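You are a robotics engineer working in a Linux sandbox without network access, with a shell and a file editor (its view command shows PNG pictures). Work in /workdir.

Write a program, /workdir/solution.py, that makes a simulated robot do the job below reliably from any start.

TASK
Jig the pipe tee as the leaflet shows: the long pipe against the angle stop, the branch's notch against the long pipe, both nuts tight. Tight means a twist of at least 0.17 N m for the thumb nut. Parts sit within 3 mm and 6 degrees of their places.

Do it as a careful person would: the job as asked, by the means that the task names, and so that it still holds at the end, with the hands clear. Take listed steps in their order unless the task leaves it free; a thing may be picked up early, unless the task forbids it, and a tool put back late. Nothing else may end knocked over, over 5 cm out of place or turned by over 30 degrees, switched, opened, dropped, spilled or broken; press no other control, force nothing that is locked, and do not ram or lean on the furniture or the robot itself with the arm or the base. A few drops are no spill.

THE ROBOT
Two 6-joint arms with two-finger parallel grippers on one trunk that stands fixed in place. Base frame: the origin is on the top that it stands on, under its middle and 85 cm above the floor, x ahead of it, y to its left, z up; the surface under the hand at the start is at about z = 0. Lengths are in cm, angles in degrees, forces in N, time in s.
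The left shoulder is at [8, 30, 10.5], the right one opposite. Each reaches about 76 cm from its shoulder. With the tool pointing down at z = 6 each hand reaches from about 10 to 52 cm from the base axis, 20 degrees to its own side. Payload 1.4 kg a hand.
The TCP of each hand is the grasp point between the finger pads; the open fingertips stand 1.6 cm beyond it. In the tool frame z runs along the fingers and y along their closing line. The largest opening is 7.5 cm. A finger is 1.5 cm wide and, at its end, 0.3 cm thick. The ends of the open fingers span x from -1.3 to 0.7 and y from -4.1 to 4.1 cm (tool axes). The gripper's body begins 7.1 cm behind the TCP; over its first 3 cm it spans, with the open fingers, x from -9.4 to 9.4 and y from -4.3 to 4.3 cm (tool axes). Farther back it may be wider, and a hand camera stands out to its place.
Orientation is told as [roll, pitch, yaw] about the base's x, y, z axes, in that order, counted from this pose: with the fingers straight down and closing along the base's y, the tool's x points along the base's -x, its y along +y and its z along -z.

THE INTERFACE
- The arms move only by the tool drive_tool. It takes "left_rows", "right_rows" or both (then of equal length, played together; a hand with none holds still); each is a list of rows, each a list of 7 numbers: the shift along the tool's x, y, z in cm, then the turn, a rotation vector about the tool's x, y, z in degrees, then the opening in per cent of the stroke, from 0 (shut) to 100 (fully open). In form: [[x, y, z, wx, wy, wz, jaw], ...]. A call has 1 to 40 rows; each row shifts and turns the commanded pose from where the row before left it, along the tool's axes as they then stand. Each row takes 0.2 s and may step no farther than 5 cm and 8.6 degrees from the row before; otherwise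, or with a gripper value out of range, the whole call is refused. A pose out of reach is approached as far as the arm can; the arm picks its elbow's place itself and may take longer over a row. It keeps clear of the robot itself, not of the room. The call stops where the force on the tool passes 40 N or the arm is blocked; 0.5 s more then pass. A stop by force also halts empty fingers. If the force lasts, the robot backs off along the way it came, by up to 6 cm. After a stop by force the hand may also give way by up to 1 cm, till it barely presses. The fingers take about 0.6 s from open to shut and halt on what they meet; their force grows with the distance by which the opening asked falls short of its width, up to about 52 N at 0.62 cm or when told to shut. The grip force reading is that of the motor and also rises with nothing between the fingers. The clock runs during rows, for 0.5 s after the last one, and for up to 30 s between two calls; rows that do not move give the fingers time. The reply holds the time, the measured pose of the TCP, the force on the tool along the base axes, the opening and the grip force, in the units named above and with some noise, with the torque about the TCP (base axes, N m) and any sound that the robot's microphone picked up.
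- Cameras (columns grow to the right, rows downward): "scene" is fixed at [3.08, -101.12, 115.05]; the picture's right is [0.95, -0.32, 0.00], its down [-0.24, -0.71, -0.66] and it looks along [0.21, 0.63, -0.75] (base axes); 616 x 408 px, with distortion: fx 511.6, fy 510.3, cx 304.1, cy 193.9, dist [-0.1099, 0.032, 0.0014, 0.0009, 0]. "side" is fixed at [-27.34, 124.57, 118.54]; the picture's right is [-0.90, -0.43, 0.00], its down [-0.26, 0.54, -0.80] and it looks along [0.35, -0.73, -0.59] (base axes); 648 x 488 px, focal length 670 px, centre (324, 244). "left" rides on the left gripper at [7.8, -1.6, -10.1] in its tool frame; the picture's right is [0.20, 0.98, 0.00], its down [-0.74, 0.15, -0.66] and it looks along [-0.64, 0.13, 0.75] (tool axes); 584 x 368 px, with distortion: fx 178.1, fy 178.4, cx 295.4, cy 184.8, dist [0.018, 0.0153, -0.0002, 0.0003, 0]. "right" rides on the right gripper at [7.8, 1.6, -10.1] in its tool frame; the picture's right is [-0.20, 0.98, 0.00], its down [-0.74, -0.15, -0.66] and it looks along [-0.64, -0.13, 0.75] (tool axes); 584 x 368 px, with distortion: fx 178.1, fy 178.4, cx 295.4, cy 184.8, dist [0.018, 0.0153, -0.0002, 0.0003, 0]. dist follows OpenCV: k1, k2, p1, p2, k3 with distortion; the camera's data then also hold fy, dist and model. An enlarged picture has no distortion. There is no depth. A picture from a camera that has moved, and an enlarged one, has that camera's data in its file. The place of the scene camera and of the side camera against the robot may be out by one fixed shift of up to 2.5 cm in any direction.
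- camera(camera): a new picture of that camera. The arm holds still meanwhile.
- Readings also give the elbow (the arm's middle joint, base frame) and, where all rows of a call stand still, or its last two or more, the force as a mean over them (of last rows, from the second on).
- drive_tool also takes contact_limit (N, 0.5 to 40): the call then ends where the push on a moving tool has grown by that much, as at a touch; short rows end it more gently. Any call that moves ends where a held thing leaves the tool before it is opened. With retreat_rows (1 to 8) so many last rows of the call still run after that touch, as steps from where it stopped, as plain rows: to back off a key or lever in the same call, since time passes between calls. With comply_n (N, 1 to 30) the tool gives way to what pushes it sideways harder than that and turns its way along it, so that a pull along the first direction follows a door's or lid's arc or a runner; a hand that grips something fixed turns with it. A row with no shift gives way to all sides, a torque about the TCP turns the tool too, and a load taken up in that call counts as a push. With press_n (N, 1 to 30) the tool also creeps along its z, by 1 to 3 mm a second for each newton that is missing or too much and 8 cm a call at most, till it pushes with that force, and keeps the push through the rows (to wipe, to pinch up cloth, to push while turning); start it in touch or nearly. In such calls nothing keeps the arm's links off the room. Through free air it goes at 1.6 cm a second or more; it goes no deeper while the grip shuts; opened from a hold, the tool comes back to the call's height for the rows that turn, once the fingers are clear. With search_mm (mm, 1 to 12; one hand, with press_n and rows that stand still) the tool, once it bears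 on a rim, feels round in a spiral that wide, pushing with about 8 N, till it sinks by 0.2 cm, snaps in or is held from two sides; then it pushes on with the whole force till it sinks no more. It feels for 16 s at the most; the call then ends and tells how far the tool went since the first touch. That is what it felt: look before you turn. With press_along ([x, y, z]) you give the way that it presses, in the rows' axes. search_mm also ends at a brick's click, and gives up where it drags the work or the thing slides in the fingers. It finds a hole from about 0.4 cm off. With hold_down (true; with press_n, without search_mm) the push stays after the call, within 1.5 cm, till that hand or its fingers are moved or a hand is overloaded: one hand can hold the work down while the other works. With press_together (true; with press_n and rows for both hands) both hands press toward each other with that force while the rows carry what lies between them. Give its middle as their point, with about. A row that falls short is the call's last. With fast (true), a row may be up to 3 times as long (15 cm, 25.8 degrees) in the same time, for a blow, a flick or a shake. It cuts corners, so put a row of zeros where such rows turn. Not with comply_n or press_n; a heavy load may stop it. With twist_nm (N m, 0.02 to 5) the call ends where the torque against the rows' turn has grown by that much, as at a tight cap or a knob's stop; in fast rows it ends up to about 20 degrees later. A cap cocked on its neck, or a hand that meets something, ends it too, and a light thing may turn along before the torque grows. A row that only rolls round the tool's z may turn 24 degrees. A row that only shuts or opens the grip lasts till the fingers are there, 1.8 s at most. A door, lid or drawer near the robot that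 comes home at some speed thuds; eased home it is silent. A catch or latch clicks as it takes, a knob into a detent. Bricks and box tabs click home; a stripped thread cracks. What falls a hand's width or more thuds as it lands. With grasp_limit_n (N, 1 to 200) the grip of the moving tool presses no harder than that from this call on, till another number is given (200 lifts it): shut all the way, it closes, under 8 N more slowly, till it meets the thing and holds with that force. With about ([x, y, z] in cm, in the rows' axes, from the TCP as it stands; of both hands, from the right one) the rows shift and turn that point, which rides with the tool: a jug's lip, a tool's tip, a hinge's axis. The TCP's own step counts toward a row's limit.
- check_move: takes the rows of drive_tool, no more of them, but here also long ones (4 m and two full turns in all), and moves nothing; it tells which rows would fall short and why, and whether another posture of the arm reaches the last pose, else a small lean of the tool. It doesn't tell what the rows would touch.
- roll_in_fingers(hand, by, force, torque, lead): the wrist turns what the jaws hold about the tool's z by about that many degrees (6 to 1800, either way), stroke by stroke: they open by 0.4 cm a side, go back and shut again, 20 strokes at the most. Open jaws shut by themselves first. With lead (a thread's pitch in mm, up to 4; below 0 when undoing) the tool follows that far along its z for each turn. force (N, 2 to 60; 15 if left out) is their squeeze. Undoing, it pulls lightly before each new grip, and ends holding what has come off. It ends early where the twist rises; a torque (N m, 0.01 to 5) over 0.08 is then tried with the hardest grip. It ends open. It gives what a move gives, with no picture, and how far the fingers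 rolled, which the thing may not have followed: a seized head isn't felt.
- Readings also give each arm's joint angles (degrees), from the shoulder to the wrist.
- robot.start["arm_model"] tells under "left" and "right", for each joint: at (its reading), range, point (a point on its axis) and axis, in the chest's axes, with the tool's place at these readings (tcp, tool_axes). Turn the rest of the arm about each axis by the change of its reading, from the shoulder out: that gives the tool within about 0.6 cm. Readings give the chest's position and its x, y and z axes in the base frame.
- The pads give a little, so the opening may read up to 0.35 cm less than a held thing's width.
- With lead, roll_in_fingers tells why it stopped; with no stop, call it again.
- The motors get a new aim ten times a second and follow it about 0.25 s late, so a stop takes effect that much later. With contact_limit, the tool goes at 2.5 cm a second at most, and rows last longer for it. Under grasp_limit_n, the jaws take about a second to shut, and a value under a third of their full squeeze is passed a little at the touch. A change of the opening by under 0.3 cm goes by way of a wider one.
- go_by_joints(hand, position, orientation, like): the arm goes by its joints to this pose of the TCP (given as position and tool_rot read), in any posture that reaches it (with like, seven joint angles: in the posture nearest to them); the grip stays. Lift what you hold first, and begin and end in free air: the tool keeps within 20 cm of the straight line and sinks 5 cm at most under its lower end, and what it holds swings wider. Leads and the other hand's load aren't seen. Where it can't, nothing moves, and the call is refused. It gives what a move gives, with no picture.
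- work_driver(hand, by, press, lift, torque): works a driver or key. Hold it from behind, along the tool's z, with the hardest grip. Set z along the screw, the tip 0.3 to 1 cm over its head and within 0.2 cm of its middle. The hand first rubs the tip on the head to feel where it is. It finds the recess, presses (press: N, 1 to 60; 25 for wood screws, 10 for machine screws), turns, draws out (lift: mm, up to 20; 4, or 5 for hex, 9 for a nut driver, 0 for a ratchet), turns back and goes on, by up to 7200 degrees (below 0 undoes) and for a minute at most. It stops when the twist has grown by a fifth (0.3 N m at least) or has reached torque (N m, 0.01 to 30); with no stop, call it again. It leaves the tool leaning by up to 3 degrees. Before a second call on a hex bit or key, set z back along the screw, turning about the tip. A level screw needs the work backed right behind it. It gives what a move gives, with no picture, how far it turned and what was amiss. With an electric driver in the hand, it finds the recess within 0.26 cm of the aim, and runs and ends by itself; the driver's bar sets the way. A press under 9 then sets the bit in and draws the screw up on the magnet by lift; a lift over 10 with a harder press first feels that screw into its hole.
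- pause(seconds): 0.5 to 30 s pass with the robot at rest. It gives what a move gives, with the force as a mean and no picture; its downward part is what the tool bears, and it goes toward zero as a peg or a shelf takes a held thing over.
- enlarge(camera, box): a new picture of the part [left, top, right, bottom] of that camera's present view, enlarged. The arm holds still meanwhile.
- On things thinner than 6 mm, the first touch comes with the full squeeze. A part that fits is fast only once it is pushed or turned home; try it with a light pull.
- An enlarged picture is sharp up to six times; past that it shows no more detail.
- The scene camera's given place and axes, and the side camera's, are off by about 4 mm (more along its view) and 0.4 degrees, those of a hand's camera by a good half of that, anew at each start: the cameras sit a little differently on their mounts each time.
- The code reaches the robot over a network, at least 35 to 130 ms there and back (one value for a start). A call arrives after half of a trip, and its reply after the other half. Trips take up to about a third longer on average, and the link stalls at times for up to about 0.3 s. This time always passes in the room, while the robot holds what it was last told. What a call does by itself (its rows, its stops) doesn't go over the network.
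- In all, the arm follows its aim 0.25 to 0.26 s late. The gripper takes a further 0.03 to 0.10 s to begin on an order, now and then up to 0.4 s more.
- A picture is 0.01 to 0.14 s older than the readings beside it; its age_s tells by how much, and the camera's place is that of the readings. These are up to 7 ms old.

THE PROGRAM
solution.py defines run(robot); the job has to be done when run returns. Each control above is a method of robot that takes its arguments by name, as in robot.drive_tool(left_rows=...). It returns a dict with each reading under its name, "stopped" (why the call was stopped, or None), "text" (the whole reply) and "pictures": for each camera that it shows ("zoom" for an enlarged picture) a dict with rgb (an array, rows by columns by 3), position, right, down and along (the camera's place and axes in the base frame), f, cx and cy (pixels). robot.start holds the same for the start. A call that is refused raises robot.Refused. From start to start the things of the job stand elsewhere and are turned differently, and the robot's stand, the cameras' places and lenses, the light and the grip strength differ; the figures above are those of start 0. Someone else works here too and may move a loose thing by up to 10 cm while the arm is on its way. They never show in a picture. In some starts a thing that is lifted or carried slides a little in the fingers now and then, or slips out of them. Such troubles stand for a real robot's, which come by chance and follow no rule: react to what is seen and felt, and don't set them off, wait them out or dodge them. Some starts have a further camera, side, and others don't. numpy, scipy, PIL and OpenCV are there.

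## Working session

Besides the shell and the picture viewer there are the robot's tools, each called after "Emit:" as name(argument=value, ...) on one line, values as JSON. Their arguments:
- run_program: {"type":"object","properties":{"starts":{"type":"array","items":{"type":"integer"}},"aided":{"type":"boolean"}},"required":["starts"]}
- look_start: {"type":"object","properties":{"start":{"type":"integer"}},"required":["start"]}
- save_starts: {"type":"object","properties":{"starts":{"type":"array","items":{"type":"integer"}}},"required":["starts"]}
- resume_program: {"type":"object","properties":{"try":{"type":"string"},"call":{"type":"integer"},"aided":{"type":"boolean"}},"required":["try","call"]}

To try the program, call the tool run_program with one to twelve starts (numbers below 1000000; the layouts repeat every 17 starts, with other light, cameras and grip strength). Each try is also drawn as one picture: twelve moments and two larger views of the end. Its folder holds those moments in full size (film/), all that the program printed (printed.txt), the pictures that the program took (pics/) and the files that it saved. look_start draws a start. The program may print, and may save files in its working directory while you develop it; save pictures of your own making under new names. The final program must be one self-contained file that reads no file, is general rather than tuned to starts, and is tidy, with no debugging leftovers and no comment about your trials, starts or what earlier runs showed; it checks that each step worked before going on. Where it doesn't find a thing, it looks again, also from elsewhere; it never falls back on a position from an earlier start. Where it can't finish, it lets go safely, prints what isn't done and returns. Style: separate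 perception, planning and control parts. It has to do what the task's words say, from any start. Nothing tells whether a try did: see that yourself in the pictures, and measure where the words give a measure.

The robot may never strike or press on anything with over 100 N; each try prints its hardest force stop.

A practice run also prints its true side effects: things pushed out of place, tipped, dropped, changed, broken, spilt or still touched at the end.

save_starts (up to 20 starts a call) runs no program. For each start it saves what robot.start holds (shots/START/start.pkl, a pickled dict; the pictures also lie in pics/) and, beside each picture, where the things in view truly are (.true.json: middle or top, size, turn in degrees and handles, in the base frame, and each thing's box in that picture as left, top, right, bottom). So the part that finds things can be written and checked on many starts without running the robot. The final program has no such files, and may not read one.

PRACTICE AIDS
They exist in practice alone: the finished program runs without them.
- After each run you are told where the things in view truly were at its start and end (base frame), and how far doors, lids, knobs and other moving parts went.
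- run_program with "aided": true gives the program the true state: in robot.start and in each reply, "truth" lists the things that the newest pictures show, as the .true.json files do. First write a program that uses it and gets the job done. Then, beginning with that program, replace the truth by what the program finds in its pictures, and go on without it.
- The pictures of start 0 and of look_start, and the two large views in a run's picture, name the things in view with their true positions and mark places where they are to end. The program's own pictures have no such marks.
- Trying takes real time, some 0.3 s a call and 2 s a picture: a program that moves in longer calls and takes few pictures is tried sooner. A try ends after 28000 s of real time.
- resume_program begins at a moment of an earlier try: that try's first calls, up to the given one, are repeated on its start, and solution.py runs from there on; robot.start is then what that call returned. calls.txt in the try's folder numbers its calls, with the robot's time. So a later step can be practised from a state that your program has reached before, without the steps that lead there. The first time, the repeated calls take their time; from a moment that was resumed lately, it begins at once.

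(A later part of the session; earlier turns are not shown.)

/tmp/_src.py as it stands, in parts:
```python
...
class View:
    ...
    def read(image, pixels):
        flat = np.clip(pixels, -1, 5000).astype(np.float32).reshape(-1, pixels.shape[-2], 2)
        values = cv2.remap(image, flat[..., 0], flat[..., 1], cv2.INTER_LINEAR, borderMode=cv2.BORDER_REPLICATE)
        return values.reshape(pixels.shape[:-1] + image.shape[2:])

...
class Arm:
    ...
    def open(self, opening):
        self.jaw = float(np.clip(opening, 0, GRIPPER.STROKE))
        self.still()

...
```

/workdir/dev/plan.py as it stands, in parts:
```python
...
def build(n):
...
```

```bash
cd /workdir; cat src/g_planning.py src/h_routes.py
```

```text
# ============================================================================
# Planning
# ============================================================================

def aimed(base, positions, tilt, roll=0.0, lean=0.0):
    """Tool poses that face away from an arm's base: tilted outward, leant sideways, rolled (degrees)."""
    positions = np.asarray(positions, float)
    heading = np.arctan2(positions[..., 1] - base[1], positions[..., 0] - base[0])
    turn = rotations(Z, heading) @ rotations(Y, -tilt * DEG) @ rotations(X, lean * DEG) @ rotations(Z, roll * DEG)
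    return frame(turn @ TOOL_DOWN, positions)


def stepped(start, goal, stride, degrees=7.0):
    """Tool poses on the straight way to a goal, one for each row of a move."""
    twist = difference(goal, start)
    count = int(np.ceil(max(norm(twist[:3]) / stride, norm(twist[3:]) / (degrees * DEG), 1e-3)))
    return [nudge(start, twist * (i + 1) / count) for i in range(count)]


class Space:
    """The room that one arm has to move in."""

    ROOMY = 2.0              # more clearance than this makes no difference
    UNKNOWN_HEIGHT = 7.5     # loose things that have not been seen are taken to be lower than this
    FURNITURE_HEIGHT = 22.0  # and so is whatever stands close around the work area
    BORDER = 6.0             # how far the hand may stick out of the work area

    def __init__(self, scene, arm, without=None):
        self.arm = arm
        self.solids = scene.slabs() + scene.uprights(without or arm.held) + scene.furniture + arm.obstacles(not without)
        known = [slab.corners for slab in scene.slabs()] + [[part.middle for part in scene.parts if part is not without]]
        known += [ring(12, 0, *one.calibration.base[:2]) for one in (arm, arm.partner)]
        self.bounds = ConvexHull(np.concatenate([points for points in known if len(points)])[:, :2]).equations

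    def clearance(self, points, allowance):
        """For each row of points, the least room that any has beyond its allowance."""
        flat = points.reshape(-1, 3)
        room = np.minimum(flat[:, 2], self.ROOMY + 1)
        low, high = flat.min(0) - self.ROOMY - 1, flat.max(0) + self.ROOMY + 1
        for solid in self.solids:
            if np.all(solid.low < high) and np.all(solid.high > low):
                near = np.nonzero(flat[:, 2] < solid.high[2] + self.ROOMY + 1)[0]
                for axis in (1, 0):
                    along = flat[near, axis]
                    near = near[(along > solid.low[axis] - self.ROOMY - 1) & (along < solid.high[axis] + self.ROOMY + 1)]
                room[near] = np.minimum(room[near], solid.distance(flat[near]))
        return np.minimum((room.reshape(points.shape[:-1]) - allowance).min(-1), self.ROOMY)

    def excursion(self, points):
        """For each row of points, how far the low ones stick out of the area in which the job's things stand."""
        beyond = (points[..., ::3, :2] @ self.bounds[:, :2].T + self.bounds[:, 2]).max(-1)
        return (beyond - 2 * np.maximum(points[..., ::3, 2] - self.FURNITURE_HEIGHT, 0)).max(-1)

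    def arm_clearance(self, points, joints):
        """For each row of points, the room to the arm's own upper arm."""
        link = inverse(self.arm.shoulder(joints))
        local = points[..., ::3, :] @ np.swapaxes(link[..., :3, :3], -1, -2) + link[..., None, :3, 3]
        return self.arm.upper_arm.distance(local).min(-1) - 1.0

    def room(self, tools, joints):
        """For the hand as it is, with what it holds, at each pose: its clearance, lowest height and excursion."""
        points, allowance = self.arm.outline()
        points = apply(tools, points)
        clearance = np.minimum(self.clearance(points, allowance), self.arm_clearance(points, joints))
        return clearance, points[..., 2].min(-1), self.excursion(points)


def tucked(arm, heading):
    """Joint angles for the arm drawn in and facing a heading, with a wide view of the table before it."""
    base = arm.kinematics.base
    return arm.kinematics.solve(aimed(base, base + rot(heading * Z) @ [17, 0, 21.5], 20))[0]


def outward_tilt(arm, pose, degrees):
    """The rotation that tilts a tool at a pose away from its arm's base."""
    outward = unit((pose[:3, 3] - arm.calibration.base) * [1, 1, 0])
    return rotations(np.cross(outward, Z), np.multiply(degrees, DEG))


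def raised(arm, tool, height):
    """Joint angles for the tool raised by a height, tilted outward as little as the wrist needs for that."""
    top = moved(tool, height * Z)
    joints, margins = arm.solve(swung(top, top[:3, 3], outward_tilt(arm, top, np.arange(0, 60, 2.5))))
    return joints[np.argmax(np.minimum(margins, 3))]


def detours(arm, goal):
    """Lists of postures to go by on the way to a goal, the shortest ways first."""
    heights = (0, 3, 6, 10, 15)
    ups = [{height: [raised(arm, tool, height)] if height else [] for height in heights} for tool in (arm.tool, goal)]
    for first, last in sorted(itertools.product(heights, repeat=2), key=sum):
        yield ups[0][first] + ups[1][last]
    random = np.random.default_rng(0)
    for first, last in random.choice(heights[1:], (80, 2)):
        middle = (ups[0][first][0] + ups[1][last][0]) / 2 + random.normal(0, (15, 12, 12, 12, 8, 50)) * DEG
        if arm.kinematics.margin(middle) > 3:
            yield ups[0][first] + [middle] + ups[1][last]


def plan_path(space, end):
    """A row of tool poses from where the arm is to a posture that keeps clear of things, or the best that there is."""
    arm = space.arm
    goal = arm.forward(end)
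    best = (-np.inf, None)
    for detour in detours(arm, goal):
        corners = [arm.joints, *(arm.kinematics.eased(joints, 4) for joints in detour), end]
        legs = [np.linspace(a, b, 40, endpoint=False) for a, b in zip(corners, corners[1:])]
        joints = paced(arm, np.r_[np.concatenate(legs), [end]])
        tools = arm.forward(np.r_[joints[:1], arm.kinematics.eased(joints[1:], 2)])
        room, lowest, excursion = space.room(tools, joints)
        away = [tools[:, :3, 3] - tools[i, :3, 3] for i in (0, -1)]
        needed = np.min([room[i] - 0.15 + 0.2 * norm(offset) for i, offset in zip((0, -1), away)], 0)
        floor = np.min([lowest[i] - 1.0 + 0.8 * norm(offset[:, :2]) for i, offset in zip((0, -1), away)], 0)
        spare = min((room - np.minimum(needed, 1.6)).min(), (lowest - np.minimum(floor, space.UNKNOWN_HEIGHT)).min(),
                    (max(space.BORDER, excursion[0], excursion[-1]) + 1 - excursion.max()) / 3)
        if spare > best[0]:
            best = (spare, tools)
        if spare >= 0:
            break
    if best[0] < 0:  # DEV
        note("path", best[0], arm.tool[:3, 3], goal[:3, 3])  # DEV
    if best[0] < -1.0:
        raise Trouble("no free path")
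    return best[1]


def paced(arm, joints):
    """Postures along a dense path, one for each row of a move: within a row's limits, and slow at both ends."""
    tools = arm.forward(joints)
    distance, angle = gap(tools[1:], tools[:-1])
    rows = np.r_[0, np.cumsum(np.maximum(distance / 3.0, angle / 7.8) + 1e-6)]
    count = int(np.ceil(rows[-1])) + 2
    speeds = np.minimum(np.minimum(np.arange(count), np.arange(count)[::-1]) * 0.35 + 0.35, 1)
    marks = np.r_[0, np.cumsum(speeds)] * rows[-1] / speeds.sum()
    return np.stack([np.interp(marks, rows, column) for column in joints.T], -1)


def plan_views(space, targets, count, seed=0, heights=(13, 20), front=None):
    """Postures from which the hand's camera sees the target points well and from different sides, or from a front."""
    arm, random = space.arm, np.random.default_rng(seed)
    size = 2500 if front is None else 12000
    positions = targets.mean(0) + random.uniform(-24, 24, (size, 3))
    positions[:, 2] = random.uniform(*heights, size)
    tools = aimed(arm.calibration.base, positions, *random.uniform((-10, -100, -22), (35, 100, 22), (size, 3)).T)
    joints, margins = arm.solve(tools)
    tools, joints = tools[margins > 5], joints[margins > 5]
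    if not len(tools):
        return []
    cameras = tools @ arm.mount
    local = apply(inverse(cameras), targets)
    pixels = local[..., :2] / np.maximum(local[..., 2:], 0.05) * arm.view.focal + arm.view.centre
    height = cameras[:, None, 2, 3] - targets[:, 2]
    quality = arm.view.read(cv2.erode(arm.view.free, np.ones((25, 25))), pixels) * (local[..., 2] > 2)
    quality = quality * np.sqrt(np.maximum(height, 0)) / norm(local) ** 1.5
    if front is not None:
        quality *= ramp(unit(cameras[:, None, :3, 3] - targets) @ unit(front), -0.3, 1) ** 4
    keep = np.argsort(-quality.sum(1))[:400]
    room, _, excursion = space.room(tools[keep], joints[keep])
    fits = (room > 1.5) & (excursion < space.BORDER - 2)
    joints, cameras, quality = (array[keep[fits]] for array in (joints, cameras, quality))
    if not len(joints):
        return []
    for row, link, camera in zip(quality, inverse(arm.shoulder(joints)), cameras):
        row *= ~arm.upper_arm.blocks(apply(link, camera[:3, 3]), apply(link, targets), 0.5)
    need, chosen = np.ones_like(quality), []
    for _ in range(count):
        best = np.argmax((quality * need).sum(1))
        chosen.append(best)
        apart = (norm(cameras[:, :3, 3] - cameras[best, :3, 3]) / 16) ** 2 + (norm(joints - joints[best]) / 2.0) ** 2
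        need *= 1 - ramp(quality[best], 0, 0.7 * quality.max()) * (0.35 + 0.65 * np.exp(-apart))[:, None]
    order, at = [], arm.joints
    while chosen:
        order.append(min(chosen, key=lambda i: np.abs(joints[i] - at).max()))
        chosen.remove(order[-1])
        at = joints[order[-1]]
    return list(joints[order])


def approach_line(tools):
    """The way along which open fingers leave a grasp: as nearly upward as their closing line allows."""
    closing = tools[..., :3, 1]
    return np.where(np.abs(closing[..., 2:]) < 0.7, unit(Z - closing * closing[..., 2:]), -tools[..., :3, 2])


def leant(tools, degrees):
    """Tool poses with their closing lines tipped by an angle. Shutting, the fingers tip the part along."""
    if not degrees:
        return tools
    axes = unit(np.cross(tools[..., :3, 1], Z + 1e-6 * X))
    turns = Rotation.from_rotvec(axes.reshape(-1, 3) * degrees * DEG).as_matrix().reshape(axes.shape + (3,))
    pads = tools[..., :3, 3] + tools[..., :3, 2]
    return frame(turns, pads - np.einsum("...ij,...j->...i", turns, pads)) @ tools


class Spot:
    """A pose at which a part is taken up or put down, with a cost for each arm, each twin of the pose and each grasp.

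    The costs tell at first only how well the arms reach; the room for the hand is checked where a route needs it.
    """

    SPARES = np.array([2.2, 1.4, 0.8, 0.45])  # by how much the fingers may open beyond the part's width
    SPARE_COSTS = {"take": np.array([0, 0.3, 1.0, 3.0]), "seat": np.array([0, 0, 0.1, 0.4])}

    def __init__(self, spaces, kind, pose, grasps, rise=3.0, use="take", slide=np.zeros(3), leans=(0,)):
        self.spaces, self.kind, self.rise, self.use, self.slide = spaces, kind, rise, use, slide
        twins = pose @ kind.symmetries
        self.grasps, self.widths = grasps[:2]
        self.poses, self.leans = np.tile(twins, (len(leans), 1, 1)), np.repeat(leans, len(twins))
        self.tools = np.concatenate([leant(twins[:, None] @ self.grasps, lean) for lean in leans])
        self.costs = np.array([self.reach_costs(space.arm) for space in spaces]) + 0.3 * np.abs(self.leans)[:, None]
        self.openings = np.zeros(self.costs.shape)
        self.least = self.costs.min(1)

    def reach_costs(self, arm):
        camera_height = self.tools[..., 2, :3] @ arm.mount[:3, 3]
        tried = (self.tools[..., 2, 2] < 0.05) & (camera_height > 1.0)
        tools = self.tools[tried]
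        joints, margins = arm.solve(tools)
        margins[margins > 3] = np.minimum(margins[margins > 3], arm.solve(moved(tools[margins > 3], self.rise * Z))[1])
        tilt, stretch = np.arccos(np.minimum(-tools[:, 2, 2], 1)), norm(tools[:, :2, 3] - arm.calibration.base[:2])
        costs = np.full(tried.shape, np.inf)
        costs[tried] = np.where(margins > 3, (tilt / 0.9) ** 2 + 1.2 * ramp(margins, 12, 3) + 2.5 * ramp(stretch, 42, 62)
                                + 1.5 * ramp(camera_height[tried], 8, 1) + 2 * tools[:, 2, 1] ** 2, np.inf)
        return costs

    def entry(self, arm, grasp):
        return arm, np.argmin(self.costs[arm, :, grasp]), grasp

    def check(self, arm, grasp):
        """Add the cost of tight room to a grasp and those next to it; tells whether that had been done before."""
        if self.openings[self.entry(arm, grasp)]:
            return True
        near = np.abs(np.arange(len(self.widths)) - grasp) < 6
        twins, grasps = np.nonzero(np.isfinite(self.costs[arm]) & (self.openings[arm] == 0) & near)
        space, tools = self.spaces[arm], self.tools[twins, grasps]
        ways = approach_line(tools)
        offsets = [0 * ways, 1.2 * ways, 3 * ways] + [-self.slide * share for share in (0.5, 1.2) if self.slide.any()]
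        poses = np.stack([moved(tools, offset) for offset in offsets], 1)
        room, joints = np.zeros((len(tools), len(self.SPARES))), space.arm.solve(tools)[0]
        for i, spare in enumerate(self.SPARES):
            left = room.max(1) < 0.7
            points = GRIPPER.points(np.minimum(self.widths[grasps[left]] + spare, GRIPPER.STROKE))
            if left.any():
                points = points[:, None] @ np.swapaxes(poses[left, :, :3, :3], -1, -2) + poses[left, :, None, :3, 3]
                room[left, i] = np.minimum(space.clearance(points, GRIPPER.allowance).min(1),
                                           space.arm_clearance(points[:, 0], joints[left]))
                if self.leans[twins].any():
                    local = apply(inverse(self.poses[0]), points)
                    own = np.min([solid.distance(local).min((1, 2)) for solid in self.kind.shape.solids], 0)
                    room[left, i] *= (own > 0.25) | (self.leans[twins[left]] == 0)
        costs = np.where(room > (0.1 if self.use == "take" else 0.0), 2.0 * ramp(room, 0.7, 0.1) ** 2 + self.SPARE_COSTS[self.use], np.inf)
        outside = space.excursion(apply(tools, GRIPPER.points(GRIPPER.STROKE)))
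        self.costs[arm, twins, grasps] += costs.min(1) + 5.0 * ramp(outside, space.BORDER, 16.0)
        self.openings[arm, twins, grasps] = self.widths[grasps] + self.SPARES[costs.argmin(1)]
        self.least = self.costs.min(1)
        return False


class Stance:
    """How an arm takes or leaves a part at a spot: the part's pose, the tool's pose in its frame, the part's pose in
    the shut hand, its width there and the fingers' opening around it."""

    def __init__(self, spot, arm, grasp):
        entry = spot.entry(arm, grasp)
        self.arm, self.use, self.rise = spot.spaces[arm].arm, spot.use, spot.rise
        self.pose, self.opening, self.width = spot.poses[entry[1]], spot.openings[entry], spot.widths[grasp]
        self.grasp, self.hold = inverse(self.pose) @ spot.tools[entry[1:]], inverse(spot.grasps[grasp])


def staging_poses(scene, part, rests, count, random):
    """Poses on the plate at which a part stands clear of holes and of other things."""
    kind, others = part.kind, scene.uprights(part)
    holes = np.array(HOLES + list(STUDS))
    poses = []
    for rest in rests:
        places = random.uniform((-9, -14, 0), (9, 14, 0), (4000, 3))
        local = moved(spin(Z, random.uniform(0, 360, len(places))), places) @ rest
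        lowest = apply(rest, kind.shape.corners)[:, 2] < 0.05
        feet = apply(local, kind.shape.corners[lowest])[..., :2]
        firm = np.all(np.abs(feet) < (9.7, 14.7), (1, 2)) & (norm(feet[:, :, None] - holes).min((1, 2)) > 1.15)
        tried = scene.plate @ local[firm][:8 * count]
        room = np.min([solid.distance(apply(tried, kind.shape.skin[::3])).min(1) for solid in others], 0)
        poses += list(tried[room > 1.5][:count])
    return poses


def cheapest_route(sources, stages, seat, grasp_costs, most_legs):
    """The cheapest chain of (spot, arm, grasp), two for each carry, from one of the sources to the seat."""
    LEG = 3.0
    while True:
        first = np.array([spot.least for spot in sources])
        between = np.array([spot.least for spot in stages]).reshape((-1,) + seat.least.shape)
        onward = [seat.least + grasp_costs]  # for each way of holding the part: the cost of the rest of the way
        resting = [None]
        for _ in range(most_legs - 1 if stages else 0):
            resting.append((between + onward[-1]).min((1, 2)) + LEG)
            onward.append((between + resting[-1][:, None, None]).min(0) + grasp_costs)
        totals = first + np.array(onward)[:, None]
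        legs, source, *hold = np.unravel_index(np.argmin(totals), totals.shape)
        if not np.isfinite(totals.min()):
            return np.inf, []
        route = [(sources[source], *hold)]
        for leg in range(legs, 0, -1):
            stage = np.argmin(between[:, hold[0], hold[1]] + resting[leg])
            route.append((stages[stage], *hold))
            hold = np.unravel_index(np.argmin(between[stage] + onward[leg - 1]), seat.least.shape)
            route.append((stages[stage], *hold))
        route.append((seat, *hold))
        if all([spot.check(arm, grasp) for spot, arm, grasp in route]):
            return totals.min(), route


def plan_carry(arms, scene, part, step, setbacks=0):
    """The cost of getting a part to its seat, and the stances at both ends of the first carry on that way.

    After setbacks the costs are shaken, so that the next plan differs, and a part that is still held is put down."""
    kind, holder = part.kind, next((arm for arm in arms if arm.held is part), None)
    spaces, random = [Space(scene, arm, part) for arm in arms], np.random.default_rng(setbacks)
    grasps = kind.grasps
    grasps = (*grasps[:2], grasps[2] + min(0.5 * setbacks, 2) * np.repeat(random.random(len(grasps[2])), 4)[:len(grasps[2])])
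    if holder:
        actual = (inverse(holder.hold), holder.reading("opening"), 0.0)
        grasps = [np.concatenate([column, [value]]) for column, value in zip(grasps, actual)]
    leans = (0,) if holder or kind.is_pipe or kind.is_round else (0, 8, -8, 16, -16, 24, -24)
    source = Spot(spaces, kind, scene.settled(part), grasps, leans=leans)
    seat = Spot(spaces, kind, scene.plate @ step.seat, grasps, step.entry + 2.0, "seat", scene.plate[:3, :3] @ step.slide)
    if holder:
        source.costs[:], source.openings[:] = np.inf, GRIPPER.STROKE
        source.costs[arms.index(holder), 0, -1] = 0.0
        source.least = source.costs.min(1)
        seat.costs[..., -1] += 0 if kind.is_pipe else 12.0
        seat.least = seat.costs.min(1)
    cost, route = cheapest_route([source], [], seat, grasps[2], 1)
    stages = []
    if kind is BRANCH and cost > 6.0:  # its vee block is the one place where it can be left and taken anew
        rolled = scene.plate @ moved(step.seat, -1.1 * X) @ spin(Z, np.arange(0, 180, 15))
        cost, route = cheapest_route([source], [Spot(spaces, kind, pose, grasps) for pose in rolled], seat, grasps[2], 3)
    for enough, rests, count, legs in ((6.0, kind.rests[:1], 60, 3), (14.0, kind.rests[1:], 40, 3), (np.inf, kind.rests, 100, 4)):
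        if cost >= enough and not kind.is_pipe:
            stages += [Spot(spaces, kind, pose, grasps) for pose in staging_poses(scene, part, rests, count, random)]
            cost, route = cheapest_route([source], stages, seat, grasps[2], legs)
    note("route", kind, round(cost, 1), [(spot.spaces[arm].arm.hand[0], float(spot.costs[spot.entry(arm, grasp)].round(1)), int(spot.leans[spot.entry(arm, grasp)[1]])) for spot, arm, grasp in route])
    return cost, [Stance(*entry) for entry in route[:2]]


def useful_pushes(space, scene, part, random):
    """Level shifts that would take a part to where the hands have more room or better reach, the best first."""
    skin = apply(scene.settled(part), part.kind.shape.skin[::2])
    floor, slabs = skin[:, 2].min(), scene.slabs()
    walls = scene.uprights(part) + [slab for slab in slabs if slab.high[2] > floor + 0.5]
    edges = np.concatenate([pose[:3, :2].T for pose in [scene.plate, *scene.boards]])
    lengths = np.arange(25.0)
    pushes = np.r_[ring(1, 0, count=24), edges, -edges][:, None] * lengths[:, None]
    ends = part.middle + pushes
    room = np.min([wall.distance(skin + pushes[..., None, :]).min(-1) for wall in walls], 0)
    ground = np.max([slab.high[2] * (slab.distance(ends * [1, 1, 0] + (slab.high[2] - 1.4) * Z) < -1.3) for slab in slabs], 0)
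    stretch = np.min([norm((ends - arm.calibration.base)[..., :2]) for arm in (space.arm, space.arm.partner) if arm.calibrated], 0)
    merits = (np.minimum(room, 3.5) - 2.0 * (ground < floor - 0.6) - 0.3 * np.maximum(np.abs(stretch - 32) - 15, 0)
              - 0.2 * np.maximum(space.excursion(ends[..., None, :]) - 3, 0) - 0.04 * lengths)
    merits[~np.logical_and.accumulate(room > min(room[0, 0], 0) - 0.25, 1)] = -np.inf
    gains = merits[:, 3:].max(1) - merits[:, 0]
    order = np.argsort(random.uniform(0, 0.6, len(gains)) - gains)
    return [pushes[way, 3 + np.argmax(merits[way, 3:])] for way in order if gains[way] > -0.3]


def plan_shove(arms, scene, part, seed):
    """An arm, a pose with its shut fingertips behind a part that cannot be taken up, and the push from there."""
    random, spaces = np.random.default_rng(seed), [Space(scene, arm, part) for arm in arms]
    pose, hand, size = scene.settled(part), GRIPPER.points(0.0), 1500
    skin, middle = apply(pose, part.kind.shape.skin), apply(pose, part.kind.middle)
    for push in useful_pushes(spaces[0], scene, part, random):
        way, across, options = unit(push), np.cross(Z, unit(push)), []
        aside = random.uniform(-1, 1) * max(np.ptp(skin @ across) / 2 - 2.0, 0) * across  # which also turns a wide part
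        for space in spaces:
            play = random.uniform(0.8, 2.5, size)
            tips = np.r_[middle[:2], skin[:, 2].min() + 0.9] + aside - np.outer(((middle - skin) @ way).max() + play, way)
            angles = random.uniform((-20, -150, -25), (75, 150, 25), (size, 3)).T
            tools = aimed(space.arm.calibration.base, tips, *angles) @ shift(z=-GRIPPER.END)
            strokes = np.outer(play - 0.6 + min(norm(push), 12.0), way)
            path = np.stack([tools @ shift(z=-4), tools @ shift(z=-1.5), tools]
                            + [moved(tools, share * strokes) for share in np.linspace(0.125, 1, 8)], 1)
            joints, margins = space.arm.solve(path)
            for i in np.nonzero(margins.min(1) > 3)[0][:150]:
                points = apply(path[i], hand)
                room = min(space.clearance(points, GRIPPER.allowance).min(), space.arm_clearance(points, joints[i]).min(),
                           min(solid.at(pose).distance(points[:3]).min() for solid in part.kind.shape.solids) - 0.15)
                if room > 0.15:
                    outside = ramp(space.excursion(points).max(), space.BORDER, 16.0)
                    options.append((min(room, 0.5) - 0.5 * outside - 0.05 * play[i], space.arm, tools[i], strokes[i]))
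        if options:
            return max(options, key=lambda option: option[0])[1:]
    return None
```

```bash
cd /workdir/dev; cat ed.py; cat > build.py <<'E'
"""python dev/build.py [out]: the single file without development notes"""
import ast,glob,sys,re
src=''.join(open(f).read() for f in sorted(glob.glob('/workdir/src/[a-z]_*.py')))
drop=set()
for n in ast.walk(ast.parse(src)):
    if isinstance(n,ast.Expr) and isinstance(n.value,ast.Call) and getattr(n.value.func,'id','')=='note':
        drop|=set(range(n.lineno,n.end_lineno+1))
out=''.join(l for i,l in enumerate(src.splitlines(True),1) if i not in drop and '# DEV' not in l)
tree=ast.parse(out)
for i,l in enumerate(out.splitlines(),1):
    if len(l)>120: print('long',i,len(l),l.strip()[:150])
# unused names
names={}
for n in ast.walk(tree):
    if isinstance(n,ast.Name) and isinstance(n.ctx,ast.Load): names[n.id]=1
    if isinstance(n,ast.Attribute) and isinstance(n.ctx,ast.Load): names[n.attr]=1
for n in ast.walk(tree):
    if isinstance(n,(ast.FunctionDef,ast.ClassDef)) and n.name not in names and not n.name.startswith('__') and n.name!='run': print('unused def',n.name)
    if isinstance(n,ast.Attribute) and isinstance(n.ctx,ast.Store) and n.attr not in names: print('unused attr',n.attr)
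    if isinstance(n,ast.Name) and isinstance(n.ctx,ast.Store) and n.id not in names and n.id!='_': print('unused name',n.id)
    if isinstance(n,(ast.Import,ast.ImportFrom)):
        for a in n.names:
            if (a.asname or a.name) not in names: print('unused import',a.name)
    if isinstance(n,ast.FunctionDef):
        loads={m.id for m in ast.walk(n) if isinstance(m,ast.Name) and isinstance(m.ctx,ast.Load)}
        stores={m.id for m in ast.walk(n) if isinstance(m,ast.Name) and isinstance(m.ctx,ast.Store)}|{a.arg for a in n.args.args}|{m.name for m in ast.walk(n) if isinstance(m,ast.ExceptHandler) and m.name}
        for s in stores-loads-{'_','self'}: print('unused local',n.name,s)
open(sys.argv[1] if len(sys.argv)>1 else '/workdir/dev/final.py','w').write(out)
print(len(out.splitlines()),'lines')
E
python build.py
```

```text
def sub(f,a,b,c=1):
    f='/workdir/src/'+f;s=open(f).read();assert a in s,(f,a);open(f,'w').write(s.replace(a,b,c))
def between(f,a,b,new):
    f='/workdir/src/'+f;s=open(f).read();i=s.index(a);j=s.index(b,i+1) if b else len(s);open(f,'w').write(s[:i]+new+s[j:])
long 1064 121 slopes = np.array([((misses(scaled + 1e-4 * e) - miss) * trust).ravel() / 1e-4 for e in np.eye(len(scaled))])
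long 1178 126 close = sorted(views, key=lambda view: -view.in_sight(apply(pose, BOARD.points)).sum() / norm(view.eye - pose[:3, 3]))
long 1317 128 poses = frame(np.stack([np.cross(sides, axes[line]), sides, axes[line]], -1), points[line] + marks[mark, None] * axes[line])
long 1418 125 fit = fit_shape([view], kind.shape, start, kind.colour, prior + kind.stiffness(start, False), reaches, pivot, hiders)
long 1444 128 priors = [prior_information(sigmas, tool) for sigmas in ((0.04, 0.05, 0.04, 0.3, 0.25, 0.3), (0.3, 0.08, 0.3, 0.5, 5, 0.5))]
long 1453 132 fit = fit_shape(views, kind.shape, pose, kind.colour, LYING + kind.stiffness(pose, False), (0.3, 0.2, 0.1), part.middle, hiders)
long 1461 121 supports = [sum(fit_shape([view], BRANCH.shape, rolled, BRANCH.colour, prior, (0.4, 0.2, 0.1), hiders=hiders).support
long 1474 127 fits = [fit_shape(views, kind.shape, pose @ shift(z=along) @ turn, kind.colour, prior, (0.7, 0.4, 0.2, 0.1), hiders=hiders)
long 1512 121 known = [slab.corners for slab in scene.slabs()] + [[part.middle for part in scene.parts if part is not without]]
long 1526 121 near = near[(along > solid.low[axis] - self.ROOMY - 1) & (along < solid.high[axis] + self.ROOMY + 1)]
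long 1701 121 costs[tried] = np.where(margins > 3, (tilt / 0.9) ** 2 + 1.2 * ramp(margins, 12, 3) + 2.5 * ramp(stretch, 42, 62)
long 1730 139 costs = np.where(room > (0.1 if self.use == "take" else 0.0), 2.0 * ramp(room, 0.7, 0.1) ** 2 + self.SPARE_COSTS[self.use], np.inf)
long 1799 125 grasps = (*grasps[:2], grasps[2] + min(0.5 * setbacks, 2) * np.repeat(random.random(len(grasps[2])), 4)[:len(grasps[2])])
long 1805 122 seat = Spot(spaces, kind, scene.plate @ step.seat, grasps, step.entry + 2.0, "seat", scene.plate[:3, :3] @ step.slide)
long 1816 121 cost, route = cheapest_route([source], [Spot(spaces, kind, pose, grasps) for pose in rolled], seat, grasps[2], 3)
long 1817 130 for enough, rests, count, legs in ((6.0, kind.rests[:1], 60, 3), (14.0, kind.rests[1:], 40, 3), (np.inf, kind.rests, 100, 4)):
long 1834 126 ground = np.max([slab.high[2] * (slab.distance(ends * [1, 1, 0] + (slab.high[2] - 1.4) * Z) < -1.3) for slab in slabs], 0)
long 1835 131 stretch = np.min([norm((ends - arm.calibration.base)[..., :2]) for arm in (space.arm, space.arm.partner) if arm.calibrated], 0)
long 1854 122 tips = np.r_[middle[:2], skin[:, 2].min() + 0.9] + aside - np.outer(((middle - skin) @ way).max() + play, way)
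long 1863 122 room = min(space.clearance(points, GRIPPER.allowance).min(), space.arm_clearance(points, joints[i]).min(),
long 1921 121 self.upper_arm = drum(4.5, -4, norm(elbow - shoulder) + 4).at(frame(turn_between(Z, elbow - shoulder), shoulder))
long 1975 124 readings = np.array([corners[0], *(pose for a, b in zip(corners, corners[1:]) for pose in stepped(a, b, 4.8, 8.4))])
long 1979 121 stopped = self.link.call("drive_tool", **{self.hand + "_rows": rows[first:first + 40]}, **options)["stopped"]
long 2290 124 for ahead, aside in ((0, 0), (1, 0), (-1, 0), (0, 1), (0, -1), (2, 0), (-2, 0), (1, 1), (-1, -1), (1, -1), (-1, 1)):
long 2303 121 arm.line(moved(arm.tool, (max(left, 0) + 0.5) * way), 0.3, contact_limit=3 + 5 * self.kind.mass + 2 * stalls)
long 2364 123 merits = [min(self.adopt(arm, pitch, tilt), 170) + 30 * (not arm.parked) - pitch - 8 * tilt - 99 * (self.span < 60)
long 2684 121 """Keep the branch's roll within a limit (degrees): it lies loose, and creeps round while the nuts are turned."""
unused local plan_views row
unused local reach_costs joints
unused def posture
unused local tour trouble
unused local put arm
unused name row
unused name row
2786 lines
```

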